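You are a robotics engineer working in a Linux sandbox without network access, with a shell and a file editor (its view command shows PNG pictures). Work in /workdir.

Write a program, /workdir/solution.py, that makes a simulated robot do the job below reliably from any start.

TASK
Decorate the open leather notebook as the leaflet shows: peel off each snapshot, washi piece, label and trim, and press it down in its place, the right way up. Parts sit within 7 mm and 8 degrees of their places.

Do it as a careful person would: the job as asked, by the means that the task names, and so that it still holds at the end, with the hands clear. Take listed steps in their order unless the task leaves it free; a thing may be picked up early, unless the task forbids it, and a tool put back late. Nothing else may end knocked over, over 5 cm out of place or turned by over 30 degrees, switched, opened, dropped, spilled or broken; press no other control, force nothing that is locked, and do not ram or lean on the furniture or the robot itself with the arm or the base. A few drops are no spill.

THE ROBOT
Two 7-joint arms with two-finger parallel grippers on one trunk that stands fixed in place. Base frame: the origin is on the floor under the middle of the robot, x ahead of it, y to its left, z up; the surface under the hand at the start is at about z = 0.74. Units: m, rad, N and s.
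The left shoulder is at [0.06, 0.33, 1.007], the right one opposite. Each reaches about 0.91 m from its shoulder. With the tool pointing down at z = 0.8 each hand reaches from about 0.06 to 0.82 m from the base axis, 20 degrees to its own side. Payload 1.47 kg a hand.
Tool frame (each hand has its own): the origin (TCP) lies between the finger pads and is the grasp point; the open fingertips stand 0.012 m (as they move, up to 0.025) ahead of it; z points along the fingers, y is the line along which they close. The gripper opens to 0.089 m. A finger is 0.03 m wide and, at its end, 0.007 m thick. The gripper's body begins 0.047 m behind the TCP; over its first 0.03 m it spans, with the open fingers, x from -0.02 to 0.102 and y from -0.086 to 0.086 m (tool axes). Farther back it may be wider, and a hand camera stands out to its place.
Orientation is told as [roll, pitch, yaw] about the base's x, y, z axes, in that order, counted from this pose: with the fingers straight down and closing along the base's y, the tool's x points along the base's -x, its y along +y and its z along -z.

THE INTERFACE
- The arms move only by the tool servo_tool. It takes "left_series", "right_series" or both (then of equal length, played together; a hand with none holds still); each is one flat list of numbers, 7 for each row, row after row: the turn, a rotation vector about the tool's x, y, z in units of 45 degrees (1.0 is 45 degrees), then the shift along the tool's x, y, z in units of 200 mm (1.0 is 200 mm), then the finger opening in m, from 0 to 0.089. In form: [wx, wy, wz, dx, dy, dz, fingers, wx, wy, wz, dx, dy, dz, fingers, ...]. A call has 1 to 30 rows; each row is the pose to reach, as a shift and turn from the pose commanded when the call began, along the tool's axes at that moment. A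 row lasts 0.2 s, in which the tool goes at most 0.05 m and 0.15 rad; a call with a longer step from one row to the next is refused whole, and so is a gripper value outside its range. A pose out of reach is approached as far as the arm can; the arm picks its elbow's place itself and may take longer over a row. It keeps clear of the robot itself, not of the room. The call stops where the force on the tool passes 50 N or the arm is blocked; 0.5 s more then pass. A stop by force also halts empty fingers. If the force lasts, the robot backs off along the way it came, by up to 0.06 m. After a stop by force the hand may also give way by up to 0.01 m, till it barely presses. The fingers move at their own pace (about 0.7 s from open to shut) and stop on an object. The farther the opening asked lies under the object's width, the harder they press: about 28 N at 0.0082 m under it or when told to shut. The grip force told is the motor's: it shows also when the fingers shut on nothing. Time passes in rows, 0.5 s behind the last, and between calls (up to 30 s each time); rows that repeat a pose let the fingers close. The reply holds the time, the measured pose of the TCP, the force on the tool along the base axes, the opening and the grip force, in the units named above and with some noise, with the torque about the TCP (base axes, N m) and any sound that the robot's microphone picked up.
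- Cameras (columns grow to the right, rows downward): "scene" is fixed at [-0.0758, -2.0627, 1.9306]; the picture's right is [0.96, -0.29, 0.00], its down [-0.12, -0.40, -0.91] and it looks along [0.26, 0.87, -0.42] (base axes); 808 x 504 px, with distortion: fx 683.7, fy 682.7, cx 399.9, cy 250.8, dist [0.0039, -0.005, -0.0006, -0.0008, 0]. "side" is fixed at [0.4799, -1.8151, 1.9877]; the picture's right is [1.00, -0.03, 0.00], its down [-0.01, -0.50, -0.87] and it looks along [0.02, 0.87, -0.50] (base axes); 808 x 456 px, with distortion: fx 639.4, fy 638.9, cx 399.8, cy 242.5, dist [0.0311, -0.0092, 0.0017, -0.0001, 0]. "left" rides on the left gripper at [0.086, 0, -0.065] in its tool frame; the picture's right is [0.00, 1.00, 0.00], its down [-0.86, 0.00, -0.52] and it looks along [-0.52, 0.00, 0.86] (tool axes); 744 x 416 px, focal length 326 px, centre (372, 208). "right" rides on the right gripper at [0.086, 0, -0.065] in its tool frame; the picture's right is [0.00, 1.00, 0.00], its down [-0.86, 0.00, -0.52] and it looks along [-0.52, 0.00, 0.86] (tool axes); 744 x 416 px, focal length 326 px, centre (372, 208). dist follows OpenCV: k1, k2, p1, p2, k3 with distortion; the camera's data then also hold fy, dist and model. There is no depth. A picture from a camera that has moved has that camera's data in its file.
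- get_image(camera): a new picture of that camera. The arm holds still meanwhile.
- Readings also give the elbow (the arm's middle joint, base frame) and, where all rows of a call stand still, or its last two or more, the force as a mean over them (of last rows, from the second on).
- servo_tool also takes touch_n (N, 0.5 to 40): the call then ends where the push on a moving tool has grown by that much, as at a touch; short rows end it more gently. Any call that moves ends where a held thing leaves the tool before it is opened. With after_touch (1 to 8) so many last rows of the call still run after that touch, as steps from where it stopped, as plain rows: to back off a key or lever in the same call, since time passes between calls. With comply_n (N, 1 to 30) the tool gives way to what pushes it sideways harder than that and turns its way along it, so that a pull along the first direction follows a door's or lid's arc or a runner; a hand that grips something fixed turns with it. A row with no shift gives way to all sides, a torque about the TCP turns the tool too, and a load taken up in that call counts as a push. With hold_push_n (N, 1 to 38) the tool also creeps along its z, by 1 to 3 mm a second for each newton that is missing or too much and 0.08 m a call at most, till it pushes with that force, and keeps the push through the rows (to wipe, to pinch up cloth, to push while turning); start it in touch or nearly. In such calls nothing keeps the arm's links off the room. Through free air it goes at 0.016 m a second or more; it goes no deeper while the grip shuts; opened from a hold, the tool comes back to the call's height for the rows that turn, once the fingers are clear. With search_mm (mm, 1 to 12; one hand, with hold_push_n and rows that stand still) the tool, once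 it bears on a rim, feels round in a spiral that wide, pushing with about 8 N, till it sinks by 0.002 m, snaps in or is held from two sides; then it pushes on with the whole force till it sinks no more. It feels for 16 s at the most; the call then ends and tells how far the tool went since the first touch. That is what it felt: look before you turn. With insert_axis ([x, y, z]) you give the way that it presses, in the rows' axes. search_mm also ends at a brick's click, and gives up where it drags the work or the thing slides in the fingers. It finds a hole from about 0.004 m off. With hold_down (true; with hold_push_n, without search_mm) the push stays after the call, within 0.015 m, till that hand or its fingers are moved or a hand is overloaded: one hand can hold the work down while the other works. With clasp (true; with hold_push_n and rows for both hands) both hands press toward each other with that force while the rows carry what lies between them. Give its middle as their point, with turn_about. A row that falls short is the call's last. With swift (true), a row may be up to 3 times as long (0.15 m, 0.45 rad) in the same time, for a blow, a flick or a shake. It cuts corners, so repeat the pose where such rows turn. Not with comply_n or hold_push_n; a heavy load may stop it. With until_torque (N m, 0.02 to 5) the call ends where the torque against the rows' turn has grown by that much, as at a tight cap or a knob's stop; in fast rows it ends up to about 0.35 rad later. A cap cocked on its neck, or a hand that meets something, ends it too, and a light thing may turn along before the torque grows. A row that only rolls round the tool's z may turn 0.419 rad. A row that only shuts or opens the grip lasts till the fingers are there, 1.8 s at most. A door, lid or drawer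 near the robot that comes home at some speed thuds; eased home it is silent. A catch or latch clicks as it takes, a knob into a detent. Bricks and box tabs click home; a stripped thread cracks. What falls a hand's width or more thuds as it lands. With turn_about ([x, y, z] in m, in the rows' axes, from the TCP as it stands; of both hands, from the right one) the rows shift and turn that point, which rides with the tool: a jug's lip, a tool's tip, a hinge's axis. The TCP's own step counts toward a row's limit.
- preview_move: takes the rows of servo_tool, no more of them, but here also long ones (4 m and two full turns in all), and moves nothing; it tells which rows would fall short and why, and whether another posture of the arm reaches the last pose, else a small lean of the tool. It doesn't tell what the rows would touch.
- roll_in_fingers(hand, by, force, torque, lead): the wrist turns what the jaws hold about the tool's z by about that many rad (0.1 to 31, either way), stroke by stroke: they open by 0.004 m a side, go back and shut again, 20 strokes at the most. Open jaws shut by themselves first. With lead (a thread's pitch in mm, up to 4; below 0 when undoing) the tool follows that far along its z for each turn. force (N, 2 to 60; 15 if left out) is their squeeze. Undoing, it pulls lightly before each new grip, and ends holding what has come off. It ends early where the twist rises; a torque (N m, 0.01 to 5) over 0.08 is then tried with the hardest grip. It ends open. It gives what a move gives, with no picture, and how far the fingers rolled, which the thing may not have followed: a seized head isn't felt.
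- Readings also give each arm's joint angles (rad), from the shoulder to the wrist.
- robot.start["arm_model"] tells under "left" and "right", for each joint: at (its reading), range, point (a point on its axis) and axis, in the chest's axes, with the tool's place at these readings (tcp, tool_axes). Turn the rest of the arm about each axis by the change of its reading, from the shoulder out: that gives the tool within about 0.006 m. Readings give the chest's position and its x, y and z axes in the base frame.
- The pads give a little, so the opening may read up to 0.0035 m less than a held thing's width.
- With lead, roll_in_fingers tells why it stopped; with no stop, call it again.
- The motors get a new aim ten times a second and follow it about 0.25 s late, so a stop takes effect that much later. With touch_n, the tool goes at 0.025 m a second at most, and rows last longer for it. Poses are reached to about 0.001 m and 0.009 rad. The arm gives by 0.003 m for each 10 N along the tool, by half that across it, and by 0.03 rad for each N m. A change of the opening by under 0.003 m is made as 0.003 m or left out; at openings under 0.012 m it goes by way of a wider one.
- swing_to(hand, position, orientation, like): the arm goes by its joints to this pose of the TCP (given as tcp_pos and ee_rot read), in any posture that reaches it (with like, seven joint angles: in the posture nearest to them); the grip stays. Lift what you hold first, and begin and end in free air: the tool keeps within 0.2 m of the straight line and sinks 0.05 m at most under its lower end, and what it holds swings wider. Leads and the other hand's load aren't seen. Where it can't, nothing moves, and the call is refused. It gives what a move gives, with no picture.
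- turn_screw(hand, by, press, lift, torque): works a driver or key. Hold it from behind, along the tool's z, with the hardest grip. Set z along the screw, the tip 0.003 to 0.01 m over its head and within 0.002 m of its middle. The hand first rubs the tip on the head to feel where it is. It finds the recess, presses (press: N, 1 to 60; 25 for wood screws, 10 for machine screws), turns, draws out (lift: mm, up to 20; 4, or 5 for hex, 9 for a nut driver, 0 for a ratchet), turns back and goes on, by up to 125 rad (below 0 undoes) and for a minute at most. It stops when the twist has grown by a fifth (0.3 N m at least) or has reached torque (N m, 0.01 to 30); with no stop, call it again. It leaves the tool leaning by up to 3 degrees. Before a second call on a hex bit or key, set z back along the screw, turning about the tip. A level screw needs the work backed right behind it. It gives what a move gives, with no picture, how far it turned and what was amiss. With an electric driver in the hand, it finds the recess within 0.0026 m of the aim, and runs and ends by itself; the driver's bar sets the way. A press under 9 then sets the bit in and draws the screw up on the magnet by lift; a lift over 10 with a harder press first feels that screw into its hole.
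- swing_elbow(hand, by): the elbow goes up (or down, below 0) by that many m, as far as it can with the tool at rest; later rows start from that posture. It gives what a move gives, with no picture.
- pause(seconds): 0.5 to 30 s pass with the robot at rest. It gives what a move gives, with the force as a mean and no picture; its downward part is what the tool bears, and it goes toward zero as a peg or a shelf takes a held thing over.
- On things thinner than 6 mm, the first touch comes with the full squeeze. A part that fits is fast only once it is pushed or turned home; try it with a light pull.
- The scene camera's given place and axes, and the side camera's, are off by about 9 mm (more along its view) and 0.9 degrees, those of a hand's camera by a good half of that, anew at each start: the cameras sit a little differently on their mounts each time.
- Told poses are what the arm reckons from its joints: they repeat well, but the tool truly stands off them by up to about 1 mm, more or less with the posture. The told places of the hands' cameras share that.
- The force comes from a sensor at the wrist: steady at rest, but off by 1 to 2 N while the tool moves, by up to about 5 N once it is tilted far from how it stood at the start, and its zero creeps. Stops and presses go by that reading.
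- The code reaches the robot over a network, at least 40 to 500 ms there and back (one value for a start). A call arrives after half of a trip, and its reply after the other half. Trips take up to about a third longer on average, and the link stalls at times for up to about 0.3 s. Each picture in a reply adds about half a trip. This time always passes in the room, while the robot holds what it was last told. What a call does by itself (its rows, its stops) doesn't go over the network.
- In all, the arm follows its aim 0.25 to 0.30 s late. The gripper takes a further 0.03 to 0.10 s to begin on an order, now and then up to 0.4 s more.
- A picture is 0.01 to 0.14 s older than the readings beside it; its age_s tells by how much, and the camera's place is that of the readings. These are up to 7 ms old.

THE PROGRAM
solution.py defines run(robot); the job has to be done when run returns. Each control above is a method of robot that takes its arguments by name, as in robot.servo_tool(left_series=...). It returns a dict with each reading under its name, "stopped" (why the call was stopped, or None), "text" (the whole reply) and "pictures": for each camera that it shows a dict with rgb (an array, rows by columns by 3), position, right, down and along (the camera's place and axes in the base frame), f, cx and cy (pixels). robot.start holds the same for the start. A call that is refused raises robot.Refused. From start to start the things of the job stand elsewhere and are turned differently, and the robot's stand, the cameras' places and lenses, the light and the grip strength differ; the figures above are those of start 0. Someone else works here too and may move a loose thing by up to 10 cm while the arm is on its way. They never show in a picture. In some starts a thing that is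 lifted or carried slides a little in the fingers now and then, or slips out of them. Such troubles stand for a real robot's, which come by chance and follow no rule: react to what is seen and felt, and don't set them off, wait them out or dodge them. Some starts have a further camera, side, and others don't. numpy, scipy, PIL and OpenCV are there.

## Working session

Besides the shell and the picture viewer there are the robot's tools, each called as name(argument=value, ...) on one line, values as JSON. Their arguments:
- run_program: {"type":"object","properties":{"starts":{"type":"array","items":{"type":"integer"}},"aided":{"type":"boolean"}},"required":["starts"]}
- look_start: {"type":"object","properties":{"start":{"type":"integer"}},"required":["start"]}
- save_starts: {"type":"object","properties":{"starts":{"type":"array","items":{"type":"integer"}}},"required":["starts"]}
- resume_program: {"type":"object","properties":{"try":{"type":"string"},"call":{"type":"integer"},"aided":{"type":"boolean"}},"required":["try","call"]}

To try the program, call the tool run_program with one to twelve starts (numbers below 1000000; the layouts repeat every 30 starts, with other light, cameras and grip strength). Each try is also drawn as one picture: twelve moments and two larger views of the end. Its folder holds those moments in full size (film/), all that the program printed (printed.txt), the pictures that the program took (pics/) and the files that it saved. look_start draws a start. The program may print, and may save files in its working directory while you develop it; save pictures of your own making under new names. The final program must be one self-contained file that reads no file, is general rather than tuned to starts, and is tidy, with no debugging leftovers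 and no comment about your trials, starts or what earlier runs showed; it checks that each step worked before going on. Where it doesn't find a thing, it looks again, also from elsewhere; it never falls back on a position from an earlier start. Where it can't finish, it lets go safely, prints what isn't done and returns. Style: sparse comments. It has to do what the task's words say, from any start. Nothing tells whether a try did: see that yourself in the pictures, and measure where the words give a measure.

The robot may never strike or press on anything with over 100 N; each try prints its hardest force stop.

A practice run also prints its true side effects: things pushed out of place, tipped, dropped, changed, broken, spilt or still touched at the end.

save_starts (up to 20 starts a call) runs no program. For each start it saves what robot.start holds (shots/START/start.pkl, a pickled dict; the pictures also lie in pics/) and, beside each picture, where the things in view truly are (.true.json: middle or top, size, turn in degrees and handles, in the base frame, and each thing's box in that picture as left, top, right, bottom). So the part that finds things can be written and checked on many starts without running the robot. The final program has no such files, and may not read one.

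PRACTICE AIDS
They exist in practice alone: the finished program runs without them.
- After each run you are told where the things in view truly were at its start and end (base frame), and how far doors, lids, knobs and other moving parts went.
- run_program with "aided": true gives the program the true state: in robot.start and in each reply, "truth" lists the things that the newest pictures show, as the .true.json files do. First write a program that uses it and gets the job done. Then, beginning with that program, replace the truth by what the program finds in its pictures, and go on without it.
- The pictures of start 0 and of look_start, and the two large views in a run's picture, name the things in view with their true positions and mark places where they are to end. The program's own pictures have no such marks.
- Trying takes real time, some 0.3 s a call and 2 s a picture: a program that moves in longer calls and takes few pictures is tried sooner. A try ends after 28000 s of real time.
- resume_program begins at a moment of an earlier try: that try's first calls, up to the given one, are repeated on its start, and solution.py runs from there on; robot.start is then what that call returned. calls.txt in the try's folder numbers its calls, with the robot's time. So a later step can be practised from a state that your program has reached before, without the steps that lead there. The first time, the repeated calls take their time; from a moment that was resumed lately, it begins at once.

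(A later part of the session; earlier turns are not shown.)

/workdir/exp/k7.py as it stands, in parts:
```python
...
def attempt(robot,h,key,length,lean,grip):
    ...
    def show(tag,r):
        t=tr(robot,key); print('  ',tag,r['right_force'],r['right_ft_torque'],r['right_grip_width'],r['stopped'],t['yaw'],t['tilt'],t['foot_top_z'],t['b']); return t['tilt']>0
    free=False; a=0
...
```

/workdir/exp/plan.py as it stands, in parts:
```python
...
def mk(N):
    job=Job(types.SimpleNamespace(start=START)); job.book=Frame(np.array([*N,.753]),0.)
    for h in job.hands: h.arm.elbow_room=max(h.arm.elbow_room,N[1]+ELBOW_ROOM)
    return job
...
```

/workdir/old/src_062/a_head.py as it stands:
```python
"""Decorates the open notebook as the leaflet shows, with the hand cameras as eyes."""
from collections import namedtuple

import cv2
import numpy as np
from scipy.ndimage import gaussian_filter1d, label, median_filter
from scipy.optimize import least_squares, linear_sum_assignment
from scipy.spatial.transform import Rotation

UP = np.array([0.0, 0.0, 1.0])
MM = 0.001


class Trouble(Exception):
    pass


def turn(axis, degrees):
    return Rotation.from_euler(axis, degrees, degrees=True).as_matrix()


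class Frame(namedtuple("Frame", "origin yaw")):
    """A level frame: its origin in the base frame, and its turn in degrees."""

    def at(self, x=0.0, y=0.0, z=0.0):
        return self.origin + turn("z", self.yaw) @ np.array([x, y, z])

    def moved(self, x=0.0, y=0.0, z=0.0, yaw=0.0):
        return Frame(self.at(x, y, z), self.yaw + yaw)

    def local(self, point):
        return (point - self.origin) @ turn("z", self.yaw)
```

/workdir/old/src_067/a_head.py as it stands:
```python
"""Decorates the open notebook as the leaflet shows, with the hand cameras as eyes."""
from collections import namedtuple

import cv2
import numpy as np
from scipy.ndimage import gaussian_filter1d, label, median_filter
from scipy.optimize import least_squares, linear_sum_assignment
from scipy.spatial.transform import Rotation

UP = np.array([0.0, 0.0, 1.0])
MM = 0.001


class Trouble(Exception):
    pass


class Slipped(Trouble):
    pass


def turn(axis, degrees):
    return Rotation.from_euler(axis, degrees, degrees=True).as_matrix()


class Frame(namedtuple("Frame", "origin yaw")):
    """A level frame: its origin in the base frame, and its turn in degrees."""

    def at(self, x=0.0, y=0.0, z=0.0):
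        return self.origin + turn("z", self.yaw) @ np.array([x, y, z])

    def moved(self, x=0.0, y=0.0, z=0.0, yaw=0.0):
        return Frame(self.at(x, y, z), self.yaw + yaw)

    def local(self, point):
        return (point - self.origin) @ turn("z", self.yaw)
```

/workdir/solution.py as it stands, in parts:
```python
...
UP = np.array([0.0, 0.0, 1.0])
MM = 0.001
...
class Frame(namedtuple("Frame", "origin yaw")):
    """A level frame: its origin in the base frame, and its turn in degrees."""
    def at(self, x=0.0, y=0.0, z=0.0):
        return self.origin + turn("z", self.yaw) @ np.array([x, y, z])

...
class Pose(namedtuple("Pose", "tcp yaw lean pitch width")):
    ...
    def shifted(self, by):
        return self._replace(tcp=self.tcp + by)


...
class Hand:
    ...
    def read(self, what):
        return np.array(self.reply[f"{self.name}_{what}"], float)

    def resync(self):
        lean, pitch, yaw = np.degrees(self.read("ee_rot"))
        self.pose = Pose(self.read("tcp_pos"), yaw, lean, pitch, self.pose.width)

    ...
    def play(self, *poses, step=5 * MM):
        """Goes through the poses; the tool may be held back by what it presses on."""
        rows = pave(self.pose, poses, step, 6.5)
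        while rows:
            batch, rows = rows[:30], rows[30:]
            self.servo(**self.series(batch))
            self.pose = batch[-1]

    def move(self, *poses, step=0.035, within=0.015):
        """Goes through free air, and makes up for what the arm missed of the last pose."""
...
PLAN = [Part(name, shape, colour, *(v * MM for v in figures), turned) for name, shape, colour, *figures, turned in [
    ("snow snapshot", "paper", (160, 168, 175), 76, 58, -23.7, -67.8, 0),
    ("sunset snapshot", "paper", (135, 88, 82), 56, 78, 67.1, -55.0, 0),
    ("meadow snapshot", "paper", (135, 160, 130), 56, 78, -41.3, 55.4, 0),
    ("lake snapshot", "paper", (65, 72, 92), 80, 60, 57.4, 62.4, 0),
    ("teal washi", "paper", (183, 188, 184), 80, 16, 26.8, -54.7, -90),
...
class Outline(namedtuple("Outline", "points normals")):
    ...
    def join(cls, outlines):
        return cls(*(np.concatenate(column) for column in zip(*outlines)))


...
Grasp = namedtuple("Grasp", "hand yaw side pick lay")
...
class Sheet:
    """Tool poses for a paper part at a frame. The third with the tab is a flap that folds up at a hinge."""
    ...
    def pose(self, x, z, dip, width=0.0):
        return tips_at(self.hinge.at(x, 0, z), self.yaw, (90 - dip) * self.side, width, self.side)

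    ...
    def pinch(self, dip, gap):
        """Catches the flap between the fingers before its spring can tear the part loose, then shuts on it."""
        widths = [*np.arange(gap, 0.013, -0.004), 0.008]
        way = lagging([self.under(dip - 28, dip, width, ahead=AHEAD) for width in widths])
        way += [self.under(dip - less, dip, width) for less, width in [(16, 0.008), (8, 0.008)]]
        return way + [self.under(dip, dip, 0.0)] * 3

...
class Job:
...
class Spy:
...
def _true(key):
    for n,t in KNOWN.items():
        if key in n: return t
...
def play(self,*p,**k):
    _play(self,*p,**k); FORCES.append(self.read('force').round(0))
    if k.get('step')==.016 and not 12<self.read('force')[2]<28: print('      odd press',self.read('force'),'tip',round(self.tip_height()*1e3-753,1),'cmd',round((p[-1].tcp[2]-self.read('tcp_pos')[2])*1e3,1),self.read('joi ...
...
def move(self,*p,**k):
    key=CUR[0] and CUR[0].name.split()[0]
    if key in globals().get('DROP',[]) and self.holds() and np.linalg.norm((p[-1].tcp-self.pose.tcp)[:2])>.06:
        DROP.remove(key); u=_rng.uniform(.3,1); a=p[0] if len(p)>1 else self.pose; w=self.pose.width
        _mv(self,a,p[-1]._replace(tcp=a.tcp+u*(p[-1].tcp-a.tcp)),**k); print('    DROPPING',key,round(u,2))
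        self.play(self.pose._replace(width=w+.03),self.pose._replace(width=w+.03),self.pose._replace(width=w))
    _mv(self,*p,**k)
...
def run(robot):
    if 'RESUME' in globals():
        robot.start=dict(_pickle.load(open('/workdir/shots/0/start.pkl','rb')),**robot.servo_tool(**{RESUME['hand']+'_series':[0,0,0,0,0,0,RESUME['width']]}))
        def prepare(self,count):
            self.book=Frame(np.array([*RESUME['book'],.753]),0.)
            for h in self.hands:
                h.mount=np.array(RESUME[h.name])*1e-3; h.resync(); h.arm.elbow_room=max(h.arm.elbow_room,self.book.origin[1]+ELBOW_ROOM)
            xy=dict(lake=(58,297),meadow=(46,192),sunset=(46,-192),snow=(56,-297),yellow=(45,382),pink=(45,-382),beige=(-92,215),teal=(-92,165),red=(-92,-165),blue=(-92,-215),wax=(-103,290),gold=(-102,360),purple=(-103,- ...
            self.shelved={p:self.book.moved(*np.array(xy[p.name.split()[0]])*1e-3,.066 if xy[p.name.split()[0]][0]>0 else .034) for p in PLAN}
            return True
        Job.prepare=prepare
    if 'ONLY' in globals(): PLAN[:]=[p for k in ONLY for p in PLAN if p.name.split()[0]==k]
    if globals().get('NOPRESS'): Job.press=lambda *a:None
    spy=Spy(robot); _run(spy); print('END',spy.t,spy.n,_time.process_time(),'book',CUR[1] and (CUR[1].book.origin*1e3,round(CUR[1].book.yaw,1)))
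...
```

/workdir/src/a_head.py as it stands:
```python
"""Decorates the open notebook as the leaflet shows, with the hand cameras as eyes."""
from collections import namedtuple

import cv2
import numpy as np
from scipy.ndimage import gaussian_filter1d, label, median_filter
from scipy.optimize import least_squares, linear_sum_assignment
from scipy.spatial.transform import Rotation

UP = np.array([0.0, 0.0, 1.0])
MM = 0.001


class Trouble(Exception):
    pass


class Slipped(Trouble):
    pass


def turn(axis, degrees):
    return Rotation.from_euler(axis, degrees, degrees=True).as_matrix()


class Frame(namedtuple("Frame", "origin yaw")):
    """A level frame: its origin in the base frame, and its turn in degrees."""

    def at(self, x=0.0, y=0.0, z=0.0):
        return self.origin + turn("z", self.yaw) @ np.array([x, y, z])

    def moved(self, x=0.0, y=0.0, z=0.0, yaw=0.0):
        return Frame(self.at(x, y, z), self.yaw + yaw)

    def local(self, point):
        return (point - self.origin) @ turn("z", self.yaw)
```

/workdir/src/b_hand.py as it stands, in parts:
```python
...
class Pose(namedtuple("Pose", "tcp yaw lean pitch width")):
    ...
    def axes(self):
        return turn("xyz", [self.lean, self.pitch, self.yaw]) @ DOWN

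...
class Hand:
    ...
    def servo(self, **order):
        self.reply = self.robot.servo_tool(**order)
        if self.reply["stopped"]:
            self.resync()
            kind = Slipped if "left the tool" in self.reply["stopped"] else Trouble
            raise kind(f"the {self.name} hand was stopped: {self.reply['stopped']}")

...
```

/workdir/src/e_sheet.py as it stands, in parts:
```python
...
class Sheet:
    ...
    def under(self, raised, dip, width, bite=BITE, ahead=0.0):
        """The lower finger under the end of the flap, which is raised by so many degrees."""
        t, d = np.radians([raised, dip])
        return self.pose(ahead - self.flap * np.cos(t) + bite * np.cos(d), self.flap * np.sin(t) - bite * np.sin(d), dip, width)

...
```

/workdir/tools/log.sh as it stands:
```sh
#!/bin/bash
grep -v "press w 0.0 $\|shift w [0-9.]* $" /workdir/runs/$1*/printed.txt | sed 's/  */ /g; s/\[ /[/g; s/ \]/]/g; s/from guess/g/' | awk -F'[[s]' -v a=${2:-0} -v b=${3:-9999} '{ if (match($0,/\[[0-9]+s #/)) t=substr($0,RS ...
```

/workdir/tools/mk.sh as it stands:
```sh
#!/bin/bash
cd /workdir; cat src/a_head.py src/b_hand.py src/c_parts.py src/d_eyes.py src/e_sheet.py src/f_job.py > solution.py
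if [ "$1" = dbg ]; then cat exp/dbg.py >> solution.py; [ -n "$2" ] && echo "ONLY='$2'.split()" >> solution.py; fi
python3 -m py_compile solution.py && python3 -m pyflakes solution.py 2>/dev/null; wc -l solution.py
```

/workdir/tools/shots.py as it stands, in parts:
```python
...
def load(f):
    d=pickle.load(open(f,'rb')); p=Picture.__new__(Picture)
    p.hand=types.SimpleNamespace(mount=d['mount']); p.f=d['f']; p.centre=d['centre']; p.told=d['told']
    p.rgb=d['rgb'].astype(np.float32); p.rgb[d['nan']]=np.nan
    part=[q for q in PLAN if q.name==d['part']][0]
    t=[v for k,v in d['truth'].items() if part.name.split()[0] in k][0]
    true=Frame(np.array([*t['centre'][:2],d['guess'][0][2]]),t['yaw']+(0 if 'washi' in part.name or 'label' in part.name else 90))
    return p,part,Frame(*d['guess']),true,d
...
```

```bash
cd /workdir && tools/log.sh 069_start31; echo ======; tools/log.sh 069_start34 | head -60
```

```text
[10s #6] spot_book True 0.65 [0. -4. 2.] 0.0
[36s #19] spot_book True 0.67 [4. 8. 0.4] 0.0
[59s #32] calibrated left [2.5 -0.8 5.9 2.1 -1.8 -2.6] 0.94 [540.1 100.4 753.4] [0.1 0.4 0.4] 0.1
[82s #44] calibrated right [-1.7 -0.5 3.5 1.6 3.6 -4.6] 0.74 [541. 102.6 753.4] [1. 2.6 0.4] 0.1
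 shelved 5 of 5 missing [] max err 3.6963436174288673
[93s #47] snow snapshot right 270 1 62 74
 [93s #48] pinpoint 0.57 g [-1. -1.5 0.] -0.5 err [0.7 1.7 0.4] -0.4 
 [110s #55] peel w 0.3 q [0.2 -0. 0.1 2.2 -0.3 0.5 -1.1] 
 [118s #60] flat [-0. 0.5 0.] 0.0
 [128s #65] lay w 31.3 -4,-2,19 -4,-1,14 0,0,5
 [130s #67] onpage [1.5 0.5 0.] 0.0 TRUE OFF [2.7 0.8 0.] 0.0
 [153s #76] press w 0.0 -4,-3,13
 [155s #78] onpage [1.5 0.5 0.] 0.0 TRUE OFF [2.7 0.8 0.] 0.0
[167s #84] sunset snapshot left 270 1 62 74
 [167s #85] pinpoint 0.7 g [-2. -2.5 0.] 0.5 err [-0.5 0.7 0.4] 0.6 
 wiggle 3 [-5.2 1. -4.]
 wiggle 4 [-3.3 1.3 1.1]
 wiggle 5 [-3. -0.3 2.5]
 wiggle 7 [-3. 0. 1.7]
 STOP 189.6 stopped in row 7 (left hand): the held thing left the tool; the commanded pose is now the measured one
sunset snapshot: the left hand was stopped: stopped in row 7 (left hand): the held thing left the tool; the commanded pose is now the measured one
[210s #108] spot_book True 0.65 [1. 4. 0.4] 0.0
 shelved 4 of 4 missing [] max err 5.42631810643519
 print 0.64
 print 0.4
[270s #125] seek sunset snapshot z 66 err [1.3 3.2 0.4] -0.8 tilt 0
[274s #127] sunset snapshot right 270 1 62 74
 [274s #128] onpage [0. -1.5 0.] 1.0 TRUE OFF [-14.1 -137. 66.] 9.0
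 settle [-0.6 -0.5 3.] tip 819.8
 [285s #137] shift w 0.0 -2,-1,-6 -1,0,3
[295s #141] sunset snapshot left 90 -1 62 74
 [295s #142] pinpoint 0.62 g [4.6 -0.6 0.] 8.5 err [-0.1 0.2 0.4] -0.2 
 wiggle 3 [-4.5 0.2 -3.1]
 wiggle 4 [-2.2 -0.4 0.4]
 wiggle 5 [-2.8 0.3 2.7]
 wiggle 7 [-2.7 0. 2.9]
 STOP 319.3 stopped in row 7 (left hand): the held thing left the tool; the commanded pose is now the measured one
sunset snapshot: the left hand was stopped: stopped in row 7 (left hand): the held thing left the tool; the commanded pose is now the measured one
[338s #164] spot_book True 0.66 [0. 4. 0.4] 0.0
 shelved 4 of 4 missing [] max err 14.848062106178165
 print 0.6
 print 0.44
[399s #181] seek sunset snapshot z 66 err [1.8 3.4 0.4] 1.5 tilt 0
[408s #185] sunset snapshot right 90 -1 62 74
 [408s #186] onpage [-1. -1. 0.] -2.0 TRUE OFF [-1.1 -139. 66.] 15.0
 settle [-0.7 -0.4 2.7] tip 819.7
 [421s #196] shift w 0.0 -2,-1,-6 -1,0,3
[433s #202] sunset snapshot left 270 1 68 74
 [433s #203] pinpoint 0.7 g [15.8 -2. 0.] 14.5 err [-0.3 1.1 0.4] 0.0 
 wiggle 3 [-2.8 -1.6 -1.8]
 wiggle 4 [-3.1 -1.5 -1.9]
 wiggle 5 [-3.1 -1.7 -1.8]
 wiggle 7 [-0.4 0.6 1.3]
 [460s #214] peel w 0.3 q [1. 0.7 -0.3 1.3 -0.1 1. 2.6] -2,-2,-3
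 [466s #219] flat [3. 0.5 0.] 0.0
 STOP 472.9 stopped in row 6 (left hand): the held thing left the tool; the commanded pose is now the measured one
sunset snapshot: the left hand was stopped: stopped in row 6 (left hand): the held thing left the tool; the commanded pose is now the measured one
[492s #233] spot_book True 0.58 [2. 5. 0.4] 0.0
 shelved 4 of 4 missing [] max err 258.4154290310991
 print 0.51
 print 0.77
[556s #250] seek sunset snapshot z 0 err [0.5 3. 0.4] 0.0 tilt 0
[566s #253] sunset snapshot left 90 -1 68 74
 [566s #254] onpage [-1. -2.5 0.] 0.0 TRUE OFF [2.9 -0. 0.] 0.0
 [569s #256] onpage [2.5 0.5 0.] 1.0 TRUE OFF [2.9 -0. 0.] 0.0
 [591s #264] press w 0.0 0,0,3
 [593s #266] onpage [2.5 0. 0.] 1.0 TRUE OFF [1.9 -0. 0.] 0.0
[599s #269] lake snapshot left 90 -1 62 74
 [599s #270] pinpoint 0.71 g [0. -7. 0.] -0.5 err [0.4 0.5 0.4] 0.0 
 [616s #277] peel w 0.3 q [-0.2 -0. 0.1 2.3 0.2 0.4 -1.8] 
 [625s #282] flat [1.5 -1. 0.] 0.0
 [636s #287] lay w 32.6 1,1,3 -5,1,20 -7,2,22 2,-1,9
 [637s #289] onpage [2.5 0. 0.] 0.0 TRUE OFF [2.6 -1.4 0.] 0.0
 [661s #299] onpage [2.5 -0. 0.] 0.0 TRUE OFF [2.6 -0.4 0.] 0.0
[673s #305] teal washi right 90 -1 62 74
 [673s #306] pinpoint 0.5 g [-0. 2. 0.] -0.5 err [-0.4 3.2 0.4] 0.0 
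 PUSHING teal
 [690s #313] peel w 0.3 q [1.6 0.9 -0.9 1.1 0.3 1.1 2.5] 
 [704s #320] book False 0.4 [567.4 100.6] -0.3 err [-0.6 2.6 0.4] -0.3
 [704s #320] flat [-2.8 -5.1 0.] 2.0
 [717s #326] book True 0.59 [567.6 101.2] -0.1 err [-0.4 3.2 0.4] -0.1
 [717s #326] flat [-1.8 -5.1 0.] 2.0
 [726s #330] book True 0.59 [567.6 101.1] -0.1 err [-0.4 3.1 0.4] -0.1
 [726s #330] flat [-0.5 -0.5 0.] -2.0
 [736s #334] lay w 32.3 0,-2,11 1,-1,6
 [737s #336] onpage [0. 0. 0.] -2.0 TRUE OFF [1.3 0.2 0.] -2.0
 [752s #343] onpage [0. 0.5 0.] -2.0 TRUE OFF [0.3 -0.8 0.] -2.0
[766s #349] gold star left -18 0 90 90
 [766s #350] pinpoint 0.63 g [-0.5 -0. 0.] 0.0 err [-0.6 1.1 0.4] 0.5 
 DROPPING gold 0.74
gold star: it is not between the fingers
[806s #369] spot_book True 0.56 [0. 4. 0.4] 0.0
 shelved 1 of 1 missing [] max err 222.36593789954884
 outline 0.15
 outline 0.56
 outline 0.58
[838s #384] seek gold star z 0 err [-1.1 0.9 0.4] -4.0 tilt 0
[848s #388] gold star left 18 0 90 90
 [848s #389] pinpoint 0.55 g [0.5 -0. 0.] 3.5 err [-0.6 0.9 0.4] -0.5 TRUE OFF [-22.6 95.6 0.] -5.0
 [864s #401] pinpoint 0.54 g [-1. 1. 0.] 0.0 err [-1.1 0.3 0.4] 0.3 TRUE OFF [0.4 0.6 0.] 0.0
 [870s #406] pinpoint 0.52 g [-0.5 1.5 0.] -1.0 err [-0.3 0.6 0.4] -0.7 TRUE OFF [0.4 0.6 0.] 0.0
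All parts are pressed down in their places.
END 874.9 408 111.11268116 book (array([568.5, 103.9, 753.4]), np.float64(0.3))
======
[11s #6] spot_book True 0.64 [8. 0. 2.] 0.0
[39s #19] spot_book True 0.63 [8. 0. -0.6] 0.0
[56s #29] calibrated left [-1. -1.4 -14.4 -1.1 0.1 11.8] 0.79 [439.8 101.2 752.4] [-0.2 1.2 -0.6] -0.1
[87s #44] calibrated right [-1.7 -2.2 -7.4 9.1 0.1 0.9] 0.72 [440.3 100.9 752.4] [0.3 0.9 -0.6] 0.1
 shelved 5 of 5 missing [] max err 1.8356754964810034
[100s #48] snow snapshot left 90 -1 62 74
 [100s #49] pinpoint 0.49 g [-0.5 1. 0.] -0.5 err [0.4 1.8 -0.6] -0.4 
 [119s #56] peel w 0.0 q [0.7 0.6 0.4 1.4 -0.7 1. -0.2] 
snow snapshot: it is not between the fingers
[136s #66] spot_book True 0.66 [0. 4. -0.6] 0.0
 shelved 5 of 5 missing [] max err 9.103528230920857
 print 0.71
 print 0.37
[186s #79] seek snow snapshot z 66 err [1.5 1. -0.6] 0.0 tilt 0
[191s #81] snow snapshot right 270 1 62 74
 [191s #82] onpage [-1.5 -0.5 0.] 0.0 TRUE OFF [88.7 -229.2 66.] 0.0
 settle [-0.1 -0.1 2.5] tip 819.0
 [206s #93] shift w 0.0 1,-1,3
[218s #99] snow snapshot left 270 1 62 74
 [218s #100] pinpoint 0.44 g [9.5 1. 0.] -0.5 err [0. 1.8 -0.6] -0.5 
 [238s #107] peel w 0.4 q [1.6 0.8 -1. 1.4 0.3 0.9 2.4] 
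 [252s #114] flat [0.5 -1.5 0.] -1.0
 [264s #119] lay w 31.5 -4,1,15 -5,2,20 1,0,6
 [265s #121] onpage [1. -0.5 0.] -1.0 TRUE OFF [1.7 -0.2 0.] 0.0
 [288s #131] onpage [1. -0.5 0.] -1.0 TRUE OFF [1.7 -0.2 0.] 0.0
[299s #136] sunset snapshot left 270 1 62 74
 [299s #137] pinpoint 0.68 g [0. 0. 0.] 0.5 err [0. 1.2 -0.6] 0.5 
 wiggle 3 [-3.9 -0.4 -2.5]
 wiggle 4 [-4.1 0. -1.5]
 wiggle 5 [-4.3 0.2 -0.2]
 wiggle 7 [-3.8 -0.2 1.2]
 STOP 323.8 stopped in row 6 (left hand): the held thing left the tool; the commanded pose is now the measured one
sunset snapshot: the left hand was stopped: stopped in row 6 (left hand): the held thing left the tool; the commanded pose is now the measured one
[343s #158] spot_book True 0.65 [-3. 4. -0.6] 0.0
 shelved 4 of 4 missing [] max err 1.519163464429138
 print 0.65
 print 0.43
[401s #173] seek sunset snapshot z 66 err [1.3 1.2 -0.6] 0.2 tilt 0
[411s #176] sunset snapshot left 90 -1 62 74
 [411s #177] pinpoint 0.64 g [-1. -1. 0.] -0.5 err [0.3 0.9 -0.6] -0.2 
 wiggle 3 [0.3 -1. 0.6]
 [431s #185] peel w 0.4 q [0.6 0.3 0.4 1.9 -0.7 0.8 -0.3] -1,-2,-5 -2,-1,-4
 [438s #190] flat [4. -1.5 0.] 0.0
 [447s #194] flat [4. -1.5 0.] 0.0
 STOP 453.1 stopped in row 1 (left hand): the held thing left the tool; the commanded pose is now the measured one
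sunset snapshot: the left hand was stopped: stopped in row 1 (left hand): the held thing left the tool; the commanded pose is now the measured one
[472s #208] spot_book True 0.55 [2. 1. -0.6] -1.0
 shelved 4 of 4 missing [] max err 257.8798646731139
 print 0.51
 print 0.71
[524s #221] seek sunset snapshot z 0 err [0. 0.5 -0.6] -1.0 tilt 0
[529s #223] sunset snapshot right 270 1 62 74
 [529s #224] onpage [-0.5 -0.5 0.] 1.0 TRUE OFF [3.9 -0.2 0.] 0.0
 [532s #226] onpage [3. 0. 0.] 0.0 TRUE OFF [3.9 -0.2 0.] 0.0
 [554s #234] press w 0.0 1,0,3 -2,1,6 -4,-5,13
 [555s #236] onpage [3. -0. 0.] 0.0 TRUE OFF [2.9 -0.2 0.] 0.0
[565s #240] lake snapshot left 90 -1 62 74
 [565s #241] pinpoint 0.67 g [-1. 0.5 0.] -0.5 err [-0.8 0.7 -0.6] -0.2 
 [583s #248] peel w 0.0 q [0.2 -0.4 -0.4 2.6 -0.2 0.5 -1.7] 
lake snapshot: it is not between the fingers
```

```bash
cd /workdir && ls exp tools; grep -h -A6 "^\[.*\(sunset\|meadow\) snapshot" runs/06[0-7]*/printed.txt runs/05[6-9]*/printed.txt | sed 's/  */ /g; s/\[ /[/g; s/ \]/]/g' | grep -v "onpage\|flat\|lay w\|press w\|^--" | cut -c1-170 | head -120
```

```text
exp:
c1.py
dbg.py
drift.py
e1.py
e10.py
e11.py
e12.py
e13.py
e14.py
e15.py
e16.py
e17.py
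e18.py
e19.py
e2.py
e20.py
e21.py
e3.py
e4.py
e5.py
e6.py
e7.py
e8.py
e9.py
fb.py
feas.py
j1.py
j2.py
j3.py
j4.py
k1.py
k10.py
k11.py
k12.py
k13.py
k14.py
k15.py
k16.py
k2.py
k3.py
k4.py
k5.py
k6.py
k7.py
k8.py
k9.py
mani.py
p1.py
p2.py
plan.py
plan2.py
plan3.py
plan4.py
plan5.py
pv.py
r39.py
steep.py
tab.py
tb.py
tb2.py

tools:
base.py
ed.py
geo.py
kin.py
last.sh
log.sh
mk.sh
mont.py
more.py
more2.py
mounts.pkl
mounts2.pkl
mounts3.pkl
off.py
r52.pkl
r53.pkl
score.py
shots.py
sim.py
tips.py
truth.py
[140s #85] sunset snapshot right (-90, 1, 32, 68) [0.4 -0.4 -0. 2.3 -0. 1.3 0.4]
 [144s #87] pinpoint 0.67 from guess [-2. -0.5 0.] 0.5 err [-0.3 -1.4 0.1] 0.6 
 wiggle 3 [0.8 0.1 0.5]
 [159s #94] peel w 0.4 q [0.1 -0.4 0.4 2.7 -1.9 0.3 0.7] 0,2,-10
 swing right 3.1 [0.4 -0.4 0. 2.3 0. 1.3 0.4]
[211s #122] meadow snapshot left (90, -1, 32, 68) [0.4 -0.4 -0. 2.3 -0. 1.3 0.4]
 [215s #124] pinpoint 0.56 from guess [-0.5 1. 0.] -0.5 err [0.7 -0.1 0.1] -0.4 
 wiggle 3 [-2.2 -0.3 0.9]
 [229s #131] peel w 0.4 q [0.5 -0.5 -0.3 2.8 -2.2 0.3 0.6] 0,-2,-7
 swing left 3.6 [0.4 -0.4 -0. 2.3 -0. 1.3 0.4]
[143s #87] sunset snapshot right (-90, 1, 32, 68)
 [148s #89] pinpoint 0.64 from guess [-0.5 0. 0.] -0.5 err [0.1 -1.2 0.] -0.5 
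 wiggle 3 [0.7 -1. 0.3]
 [162s #96] peel w 0.3 q [0.5 -0.1 -0.1 2.4 -2. 0.4 0.7] 3,1,-10
[213s #124] meadow snapshot left (90, -1, 32, 68)
 [217s #126] pinpoint 0.58 from guess [-0. -0.5 0.] 0.5 err [0.8 0.3 0.] 0.5 
 wiggle 3 [-0.6 -1.1 0.3]
 [232s #133] peel w 0.3 q [0.3 -0.1 -0.1 2.4 -2.4 0.2 0.9] 0,-2,-9
[222s #118] sunset snapshot right (-90, 1, 32, 68)
 [226s #120] pinpoint 0.63 from guess [-3.5 -0. 0.] -0.5 err [0.5 0.2 -0.4] 0.0 
 wiggle 3 [-0.4 -0.5 -0.2]
 [241s #127] peel w 0.4 q [0.5 -0.2 0.1 2.5 -1.8 0.5 0.6] -1,0,-12
 STOP 267.6 stopped in row 7 (right hand): the held thing left the tool; the commanded pose is now the measured one
[301s #156] sunset snapshot right (-90, 1, 32, 68)
[337s #173] meadow snapshot left (90, -1, 32, 68)
 [341s #175] pinpoint 0.56 from guess [1. -0.5 0.] 0.5 err [-0.1 1. -0.4] 0.8 
 wiggle 3 [-0.3 -0.7 0.7]
 [358s #182] peel w 0.4 q [0.7 -0.6 -0.7 2.8 -2.3 0.4 0.4] 0,-1,3 2,-1,-8
[162s #113] sunset snapshot left (90, -1, 32, 68)
 [166s #115] pinpoint 0.65 from guess [-2. -2. 0.] 0.5 err [-1.2 -0.4 -0.9] 0.5 
 wiggle 3 [-0.6 0.8 -0.1]
 [181s #122] peel w 0.4 q [1.1 0.5 -0.4 1.8 -1.3 0.5 0.3] 1,-1,-6
 [192s #128] book False 0 [586.3 99.4] -0.3 err [0.3 -1.6 -0.9] -0.3
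[229s #149] meadow snapshot left (90, -1, 32, 68)
 [233s #151] pinpoint 0.52 from guess [-1. 0. 0.] -0.5 err [-0.3 -0.2 -0.9] -0.5 
 wiggle 3 [-0.4 0.3 -0.2]
 [247s #158] peel w 0.4 q [1. 0.2 -1. 2.6 -0.1 -0.6 -1.4] -1,0,-8
meadow snapshot: it found no way there; nothing moved
[268s #168] spot_book True 0.68 [0. 2. -0.9] 0.0
 shelved 10 of 12 missing ['meadow snapshot', 'yellow label'] max err 1.883992883456273
[284s #176] meadow snapshot left (90, -1, 32, 68)
meadow snapshot: it does not show at its place
[303s #186] spot_book True 0.68 [0. 2. -0.9] 0.0
 shelved 12 of 12 missing [] max err 6.066253307018586
[319s #194] meadow snapshot left (90, -1, 32, 68)
 [323s #196] pinpoint 0.54 from guess [5.5 -0.5 0.] 0.5 err [-0.5 -0.8 -0.9] -0.5 
 wiggle 3 [-1. 0.4 -0.1]
 [337s #203] peel w 0.4 q [1.1 0.2 -1. 2.6 -0.1 -0.5 -1.3] -1,0,-8
meadow snapshot: it found no way there; nothing moved
[350s #211] lake snapshot left (90, -1, 50, 68)
 [354s #213] pinpoint 0.57 from guess [0. -1.5 0.] -0.5 err [0. -0.7 -0.9] -0.5 
[169s #89] sunset snapshot right (-90, 1, 32, 68)
 [174s #91] pinpoint 0.66 from guess [-1.5 0. 0.] -0.5 err [0.2 0.9 -0.1] -0.3 
 wiggle 3 [0.6 0.1 -0.1]
 [190s #98] peel w 0.4 q [0.5 -0.5 -0.3 2.8 -2.2 0.3 0.6] 3,2,-9
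[245s #126] meadow snapshot left (90, -1, 32, 68)
 [249s #128] pinpoint 0.59 from guess [0. 0.5 0.] -0.5 err [0.6 1.1 -0.1] -0.3 
 wiggle 3 [1.1 0.5 -0.1]
 [264s #135] peel w 0.4 q [0.1 -0.4 0.4 2.7 -1.9 0.3 0.7] 1,-1,-8
 STOP 294.7 stopped in row 10 (left hand): the held thing left the tool; the commanded pose is now the measured one
[331s #164] meadow snapshot left (90, -1, 32, 68)
[364s #180] lake snapshot left (90, -1, 50, 68)
 [368s #182] pinpoint 0.71 from guess [-1. 0. 0.] -0.5 err [-0.5 1. -0.1] -0.5 
 [383s #188] peel w 0.4 q [0.3 -0.5 -0.2 2.8 -0.7 0.2 -0.8] 
[183s #84] sunset snapshot left 270 1 50 68
 [183s #85] pinpoint 0.65 from guess [-0.5 -1.5 0.] 0.5 err [0. -0.2 -0.6] 0.6 
 wiggle 3 [0. -0.2 0.5]
 [201s #92] peel w 0.4 q [-0.9 -1.1 1.6 2. 0.9 0.7 2.] 1,-1,-5
[275s #129] meadow snapshot left 270 1 56 68
 [275s #130] pinpoint 0.55 from guess [-0.5 -1. 0.] -0.5 err [-0.5 0. -0.6] -0.4 
 wiggle 3 [-0.3 -0.5 0.5]
 [293s #137] peel w 0.4 q [-0.4 -0.5 0.6 2.8 0.7 0.3 1.2] 2,-3,-8
[384s #182] meadow snapshot right 270 1 50 68
[424s #199] lake snapshot left 90 -1 62 74
 [424s #200] pinpoint 0.68 from guess [-1.5 0. 0.] -0.5 err [-0.6 1.6 -0.6] -0.5 
 [441s #206] peel w 0.0 q [0.2 -0.4 -0.4 2.6 -0.2 0.5 -1.6] 
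[203s #93] sunset snapshot left 90 -1 50 68
 [203s #94] pinpoint 0.67 from guess [-1.5 -0. 0.] 0.0 err [0.1 0.8 -0.1] 0.2 
 wiggle 3 [0.6 0.2 0.5]
 [222s #102] peel w 0.4 q [1.3 0.6 -0.3 1.4 -0.6 0.9 -0.1] -2,0,-6
 [230s #107] book False 8 [441.4 -48.5] 0.3 err [0.4 0.5 -0.1] 0.3
 [238s #111] book False 8 [441.4 -48.5] 0.3 err [3.4 -0.5 -0.1] 0.3
[288s #133] meadow snapshot left 90 -1 50 68
 [288s #134] pinpoint 0.61 from guess [-0. 1. 0.] -0.5 err [-0.5 1.6 -0.1] -0.3 
 wiggle 3 [0.9 0. 0.3]
 [306s #141] peel w 0.4 q [-0.7 -1. 1.3 2.6 1.3 0.5 -1.9] -4,1,-7
[133s #81] sunset snapshot right (-270, -1, 32, 68) [-1. -0.7 1.6 2.3 0.8 0.8 1.8]
 [135s #83] pinpoint 0.69 from guess [-2. -0. 0.] 0.5 err [-0.5 -1. 0.1] 0.5 
 wiggle 3 [0.7 0.1 0.5]
 [149s #90] peel w 0.4 q [1.9 1.1 -0.7 1.4] 0,1,-10
 NOREACH 8 [-2.3 -0.6 3. 1.4 3. -0.9 -0.7]
sunset snapshot: the right hand does not get clear of the desk
sunset snapshot: row 1 steps farther than a row can; nothing moved
```

```bash
cd /workdir && sed -n 80,100p runs/069_start31/calls.txt | cut -c1-250; ls runs/069_start31 | head -20; sed -n 44,58p runs/069_start34/calls.txt | cut -c1-200; python3 - <<'E'
import pickle
s=pickle.load(open('/workdir/runs/069_start31/shot005.pkl','rb')); print(s['kind'],s['part'],s['t'],s['guess'],s['mount']); print([v for k,v in s['truth'].items() if 'sunset' in k])
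s=pickle.load(open('/workdir/runs/069_start34/shot001.pkl','rb')); print(s['kind'],s['part'],s['t'],s['guess'],s['mount']); print([v for k,v in s['truth'].items() if 'snow' in k])
E
```

```text
80 160.0 s swing_to
81 162.2 s swing_to
82 165.1 s swing_to
83 166.6 s servo_tool
84 166.8 s preview_move
85 167.1 s get_image
86 169.2 s servo_tool
87 170.4 s servo_tool
88 173.9 s servo_tool
89 177.8 s servo_tool
90 178.9 s servo_tool
91 181.1 s servo_tool
92 183.3 s servo_tool
93 185.4 s servo_tool
94 187.6 s servo_tool
95 189.6 s servo_tool
96 190.7 s servo_tool
97 192.3 s servo_tool
98 193.4 s servo_tool
99 194.3 s servo_tool
100 195.3 s servo_tool
calls.txt
film
film.png
pics
printed.txt
shot001.pkl
shot002.pkl
shot003.pkl
shot004.pkl
shot005.pkl
shot006.pkl
shot007.pkl
shot008.pkl
shot009.pkl
shot010.pkl
shot011.pkl
shot012.pkl
shot013.pkl
shot014.pkl
shot015.pkl
44 87.7 s get_image
45 91.2 s servo_tool
46 94.6 s swing_to
47 100.1 s servo_tool
48 100.4 s preview_move
49 100.8 s get_image
50 102.7 s servo_tool
51 104.1 s servo_tool
52 108.6 s servo_tool
53 113.4 s servo_tool
54 114.7 s servo_tool
55 117.8 s servo_tool
56 119.3 s servo_tool
57 120.7 s servo_tool
58 122.2 s servo_tool
pin sunset snapshot 166.6 (array([ 0.58745272, -0.08878794,  0.81944136]), np.float64(0.14934773649957284)) [ 0.00254494 -0.00078711  0.00592653  0.00213084 -0.0017844  -0.00264668]
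[{'name': 'small sunset snapshot', 'centre': [0.586, -0.092, 0.819], 'size': [0.078, 0.056, 0.0], 'yaw': -90.0, 'tilt': 0, 'foot_top_z': [0.819, 0.819]}]
pin snow snapshot 100.1 (array([ 0.49685955, -0.19624499,  0.81844168]), np.float64(0.1155292147063154)) [-0.00103982 -0.00139941 -0.01435602 -0.00109753  0.00013715  0.0118255 ]
[{'name': 'small snow snapshot', 'centre': [0.496, -0.197, 0.819], 'size': [0.058, 0.076, 0.0], 'yaw': -90.0, 'tilt': 0, 'foot_top_z': [0.819, 0.819]}]
```

```bash
cd /workdir && cat > exp/x1.py <<'E'


# ======== staged experiments
def run(robot):
    items=open('/workdir/exp/queue.txt').read().split('\n#--\n'); code=items[0]
    open('/workdir/exp/queue.txt','w').write('\n#--\n'.join(items[1:]))
    print(code.split('\n')[0])
    G=dict(globals())
    def setup(name,width,key,xyz,yaw,g,book=(.5,.1)):
        robot.start=dict(_pickle.load(open('/workdir/shots/0/start.pkl','rb')),**robot.servo_tool(**{name+'_series':[0,0,0,0,0,0,width]}))
        job=Job(Spy(robot)); job.book=Frame(np.array([*book,.753]),0.)
        hand=job.hands[name=='right']; hand.pose=hand.pose._replace(width=width); hand.resync()
        part=[p for p in PLAN if key in p.name][0]; CUR[:]=part,job
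        source=Frame(np.array(xyz)*1e-3,yaw); grasp=Grasp(hand,*g); sheet=Sheet(part,source,grasp)
        Z=[np.zeros(3),np.zeros(3)]
        def zero(): Z[:]=hand.read('force'),hand.read('ft_torque')
        def st(tag='',pic=False):
            F=hand.read('force')-Z[0]; d=np.radians(90-abs(hand.pose.lean)); t=''
            if pic:
                job.robot.get_image(camera=name); k=_true(key); t=f"at {(np.array(k['centre'])-source.origin)*1e3} yaw {k['yaw']} tilt {k['tilt']} z {(np.array(k['foot_top_z'])-source.origin[2])*1e3}"
            print(f" {tag}: F {F} al {-F[0]*np.cos(d)+F[2]*np.sin(d):.1f} no {F[0]*np.sin(d)+F[2]*np.cos(d):.1f} T {(hand.read('ft_torque')-Z[1])*100} w {hand.read('grip_width')*1e3:.2f} g {hand.read('gripper_force'):.0f} lag {(hand.pose.tcp-hand.read('tcp_pos'))*1e3} {t}".replace('  ',' ').replace('  ',' ').replace('[ ','[').replace(' ]',']'))
        def approach():
            start,*scoop=sheet.scoop(grasp.pick)
            hand.move(start.shifted(0.03*UP)); hand.move(start,step=0.015,within=1.5*MM); zero()
            return start,scoop
        def by(x=0,y=0,z=0,step=3): hand.play(hand.pose.shifted(source.at(x*MM,y*MM,z*MM)-source.origin),step=step*MM)
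        G.update(job=job,hand=hand,part=part,source=source,grasp=grasp,sheet=sheet,st=st,approach=approach,by=by,zero=zero,dip=grasp.pick)
    G['setup']=setup
    try: exec(code,G)
    except Trouble as e: print('TROUBLE',e); G['st']('end',True)
E
cat > tools/mkx.sh <<'E'
#!/bin/bash
cd /workdir; tools/mk.sh dbg >/dev/null; cat exp/x1.py >> solution.py; python3 -m py_compile solution.py
E
chmod +x tools/mkx.sh; tools/mkx.sh
cat > exp/queue.txt <<'E'
# sunset 62, present pinch, staged
setup('left',.06,'sunset',(585.5,-91.3,819.4),.6,(270,1,62,74))
start,scoop=approach()
hand.play(*scoop); st('scooped',1)
p=sheet.pinch(dip,start.width)
hand.play(*p[:-5]); st('narrow',1)
hand.play(*p[-5:-3]); st('raised',1)
hand.play(*p[-3:]); st('shut',1)
for k in range(8): by(z=1.5); st(f'up{k}',k%2)
E
```

```text
(no output)
```

resume_program(try="069_start31", call=85, aided=true)

```text
start 31: the program ran to its end; ended at 191 s after 23 calls; force stops 0; side effects: none; picture: runs/070_start31/film.png
truly, at the start (base frame, m): small lake snapshot middle [0.598, 0.397, 0.819], turned -90.0 degrees; small meadow snapshot middle [0.586, 0.292, 0.819], turned -90.0 degrees; small sunset snapshot middle [0.586, -0.092, 0.819], turned -90.0 degrees; small snow snapshot middle [0.596, -0.197, 0.819], turned -90.0 degrees; long beige washi piece middle [0.448, 0.315, 0.787], turned 0.0 degrees; long teal washi piece middle [0.448, 0.265, 0.787], turned 0.0 degrees; long red washi piece middle [0.448, -0.065, 0.787], turned 0.0 degrees; long blue washi piece middle [0.448, -0.115, 0.787], turned 0.0 degrees; yellow caption label middle [0.585, 0.482, 0.819], turned 0.0 degrees; pink caption label middle [0.585, -0.282, 0.819], turned 0.0 degrees; stick-on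 wax seal middle [0.437, 0.39, 0.79], turned -90.0 degrees; stick-on gold star middle [0.438, 0.46, 0.79], turned -90.0 degrees; stick-on purple heart middle [0.437, -0.19, 0.79], turned -90.0 degrees; stick-on mint button middle [0.437, -0.26, 0.79], turned -90.0 degrees; sticker project board middle [0.505, 0.1, 0.779], turned -90.0 degrees; open leather notebook middle [0.54, 0.1, 0.75], turned -90.0 degrees
truly, at the end (base frame, m): small lake snapshot middle [0.598, 0.397, 0.819], turned -90.0 degrees; small meadow snapshot middle [0.586, 0.292, 0.819], turned -90.0 degrees; small sunset snapshot middle [0.586, -0.092, 0.819], turned -90.0 degrees; small snow snapshot middle [0.516, 0.032, 0.753], turned -90.0 degrees; long beige washi piece middle [0.448, 0.315, 0.787], turned 0.0 degrees; long teal washi piece middle [0.448, 0.265, 0.787], turned 0.0 degrees; long red washi piece middle [0.448, -0.065, 0.787], turned 0.0 degrees; long blue washi piece middle [0.448, -0.115, 0.787], turned 0.0 degrees; yellow caption label middle [0.585, 0.482, 0.819], turned 0.0 degrees; pink caption label middle [0.585, -0.282, 0.819], turned 0.0 degrees; stick-on wax seal middle [0.437, 0.39, 0.79], turned -90.0 degrees; stick-on gold star middle [0.438, 0.46, 0.79], turned -90.0 degrees; stick-on purple heart middle [0.437, -0.19, 0.79], turned -90.0 degrees; stick-on mint button middle [0.437, -0.26, 0.79], turned -90.0 degrees; open leather notebook middle [0.537, 0.099, 0.75], turned -90.0 degrees; sticker project board middle [0.505, 0.1, 0.779], turned -90.0 degrees
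# sunset 62, present pinch, staged
 scooped: F [0.2 0.1 -0.4] al -0.4 no -0.0 T [-1. 6. -1.] w 40.80 g 0 lag [-0.1 -0. -0.] at [2.5 -0.7 5.6] yaw -90.0 tilt 0 z [-0.4 11.6]
 narrow: F [-0.1 0.3 -0.7] al -0.6 no -0.4 T [-4. 1. -2.] w 8.20 g 0 lag [0. 0.2 0.8] at [2.5 -0.7 5.6] yaw -90.0 tilt 0 z [-0.4 11.6]
 raised: F [-0.3 -0.4 -0.2] al -0.0 no -0.4 T [5. 4. 3.] w 8.50 g 1 lag [0.2 0.2 1.] at [3.5 -0.7 7.6] yaw -90.0 tilt 0 z [-0.4 14.6]
 shut: F [1.2 0.2 0.9] al 0.2 no 1.5 T [17. 1. -23.] w 0.30 g 24 lag [-0.3 -0.5 0.5] at [5.5 -0.7 7.6] yaw -90.0 tilt 0 z [-0.4 16.6]
 up0: F [1.5 -0.3 -1.] al -1.6 no 0.9 T [17. -2. -21.] w 0.30 g 24 lag [-0.3 -0.5 1.8] 
 up1: F [1. -0.6 -3.5] al -3.6 no -0.8 T [19. 7. -22.] w 0.30 g 24 lag [-0.2 -0.5 2.8] at [5.5 -0.7 7.6] yaw -90.0 tilt 0 z [-0.4 16.6]
 up2: F [-0.8 -0.3 -4.7] al -3.8 no -2.9 T [16. 12. -22.] w 0.30 g 23 lag [0.6 -0.4 2.7] 
 up3: F [-3.2 1.1 -5.] al -2.9 no -5.2 T [18. 19. -18.] w 0.30 g 23 lag [0.4 -0.1 2.6] at [5.5 -0.7 8.6] yaw -90.0 tilt 0 z [-0.4 16.6]
 up4: F [-1.9 -0.3 -4.7] al -3.3 no -3.9 T [17. 17. -20.] w 0.70 g 24 lag [0.1 0.3 2.3] 
 up5: F [-0.8 -0.1 -2.6] al -1.9 no -1.9 T [13. 5. -27.] w 0.30 g 23 lag [-0.6 0. 1.5] at [7.5 -0.7 8.6] yaw -90.0 tilt 0 z [-0.4 17.6]
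 up6: F [-0.1 0.8 -3.] al -2.6 no -1.5 T [3. 2. -36.] w 0.00 g 23 lag [-0.8 0.1 1.6] 
    STOP 190.1 stopped in row 1 (left hand): the held thing left the tool; the commanded pose is now the measured one
TROUBLE the left hand was stopped: stopped in row 1 (left hand): the held thing left the tool; the commanded pose is now the measured one
 end: F [0.2 -0.2 -0.2] al -0.3 no 0.1 T [2. 2. 2.] w 0.00 g 21 lag [0. 0. 0.] at [0.5 -0.7 -0.4] yaw -90.0 tilt 0 z [-0.4 0.6]
```

```bash
cd /workdir && python3 - <<'E'
head="""setup('left',.06,'sunset',(585.5,-91.3,819.4),.6,(270,1,62,74))
start,scoop=approach()
hand.play(*scoop); hand.play(*sheet.pinch(dip,start.width)); st('shut',1)
def roll(deg,axis=(0,0,1),hold=1):
    hand.servo(left_series=[*(np.array(axis)*deg/45),0,0,0,0.]*hold); hand.resync()
"""
q=["# fold upright\n"+head+"""for d in (72,82,92,102,112):
    hand.play(sheet.under(d,d,0.)); st(f'fold{d}',d in (92,112))
by(z=3); st('up',1); by(z=3); st('up',1)""",
"# rolls in stages\n"+head+"""by(z=3); st('up')
for r in (3,-3,-3,3,6,-6,-6,6):
    roll(r,hold=2); st(f'roll{r}')
st('end',1)""",
"# tilt about long axis\n"+head+"""by(z=3); st('up')
ax=hand.pose.axes.T@np.array([1.,0,0])
for r in (3,3,-6,-3,-3,6):
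    roll(r,ax,hold=2); st(f'tilt{r}')
st('end',1)""",
"# along normal\n"+head+"""for k in range(6): by(x=.88,z=.47+.3); st(f'n{k}',k==5)
for r in (3,-3,-3,3):
    roll(r,hold=2); st(f'roll{r}')
st('end',1)"""]
open('exp/queue.txt','w').write('\n#--\n'.join(q))
E
```

```text
(no output)
```

resume_program(try="069_start31", call=85, aided=true)

```text
start 31: the program ran to its end; ended at 188 s after 17 calls; force stops 0; side effects: spread sunset is still touched; picture: runs/071_start31/film.png
truly, at the start (base frame, m): small lake snapshot middle [0.598, 0.397, 0.819], turned -90.0 degrees; small meadow snapshot middle [0.586, 0.292, 0.819], turned -90.0 degrees; small sunset snapshot middle [0.586, -0.092, 0.819], turned -90.0 degrees; small snow snapshot middle [0.596, -0.197, 0.819], turned -90.0 degrees; long beige washi piece middle [0.448, 0.315, 0.787], turned 0.0 degrees; long teal washi piece middle [0.448, 0.265, 0.787], turned 0.0 degrees; long red washi piece middle [0.448, -0.065, 0.787], turned 0.0 degrees; long blue washi piece middle [0.448, -0.115, 0.787], turned 0.0 degrees; yellow caption label middle [0.585, 0.482, 0.819], turned 0.0 degrees; pink caption label middle [0.585, -0.282, 0.819], turned 0.0 degrees; stick-on wax seal middle [0.437, 0.39, 0.79], turned -90.0 degrees; stick-on gold star middle [0.438, 0.46, 0.79], turned -90.0 degrees; stick-on purple heart middle [0.437, -0.19, 0.79], turned -90.0 degrees; stick-on mint button middle [0.437, -0.26, 0.79], turned -90.0 degrees; sticker project board middle [0.505, 0.1, 0.779], turned -90.0 degrees; open leather notebook middle [0.54, 0.1, 0.75], turned -90.0 degrees
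truly, at the end (base frame, m): small lake snapshot middle [0.598, 0.397, 0.819], turned -90.0 degrees; small meadow snapshot middle [0.586, 0.292, 0.819], turned -90.0 degrees; small sunset snapshot middle [0.595, -0.092, 0.828], turned -90.0 degrees; small snow snapshot middle [0.516, 0.032, 0.753], turned -90.0 degrees; long beige washi piece middle [0.448, 0.315, 0.787], turned 0.0 degrees; long teal washi piece middle [0.448, 0.265, 0.787], turned 0.0 degrees; long red washi piece middle [0.448, -0.065, 0.787], turned 0.0 degrees; long blue washi piece middle [0.448, -0.115, 0.787], turned 0.0 degrees; yellow caption label middle [0.585, 0.482, 0.819], turned 0.0 degrees; pink caption label middle [0.585, -0.282, 0.819], turned 0.0 degrees; stick-on wax seal middle [0.437, 0.39, 0.79], turned -90.0 degrees; stick-on gold star middle [0.438, 0.46, 0.79], turned -90.0 degrees; stick-on purple heart middle [0.437, -0.19, 0.79], turned -90.0 degrees; stick-on mint button middle [0.437, -0.26, 0.79], turned -90.0 degrees; open leather notebook middle [0.537, 0.099, 0.75], turned -90.0 degrees; sticker project board middle [0.505, 0.1, 0.779], turned -90.0 degrees
# fold upright
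 shut: F [1.8 0.2 0.5] al -0.4 no 1.8 T [14. 4. -15.] w 0.30 g 24 lag [-0.3 0. -0.] at [5.5 -0.7 7.6] yaw -90.0 tilt 0 z [-0.4 16.6]
 fold72: F [2.7 0.1 1.4] al 0.5 no 3.0 T [11. 1. -22.] w 0.30 g 24 lag [-0. 0.5 0.2] 
 fold82: F [4.7 0. -0.7] al -1.3 no 4.6 T [5. -4. -23.] w 0.30 g 24 lag [0.1 0.5 0.2] 
 fold92: F [2.8 1.6 1.] al 0.9 no 2.8 T [2. 6. -24.] w 0.30 g 24 lag [-0.1 0.4 0.2] at [9.5 -0.7 9.6] yaw -90.0 tilt 0 z [-0.4 18.6]
 fold102: F [2.6 0.9 1.4] al 0.8 no 2.8 T [-9. 7. -4.] w 0.30 g 24 lag [0.4 0.9 0.4] 
 fold112: F [3.8 -1.3 -0.8] al -2.2 no 3.2 T [-11. 8. -15.] w 0.30 g 23 lag [5.1 0.3 -0.8] at [9.5 -0.7 8.6] yaw -90.0 tilt 0 z [-0.4 18.6]
 up: F [5.4 -1.8 -4.1] al -5.8 no 3.5 T [-10. -1. -17.] w 0.30 g 24 lag [5.2 -0.5 1.7] at [9.5 -0.7 8.6] yaw -90.0 tilt 0 z [-0.4 18.6]
 up: F [6.7 -0.9 -4.9] al -7.1 no 4.4 T [-7. -10. -18.] w 0.30 g 23 lag [5.1 -1.4 3.1] at [9.5 -0.7 8.6] yaw -90.0 tilt 0 z [-0.4 18.6]
```

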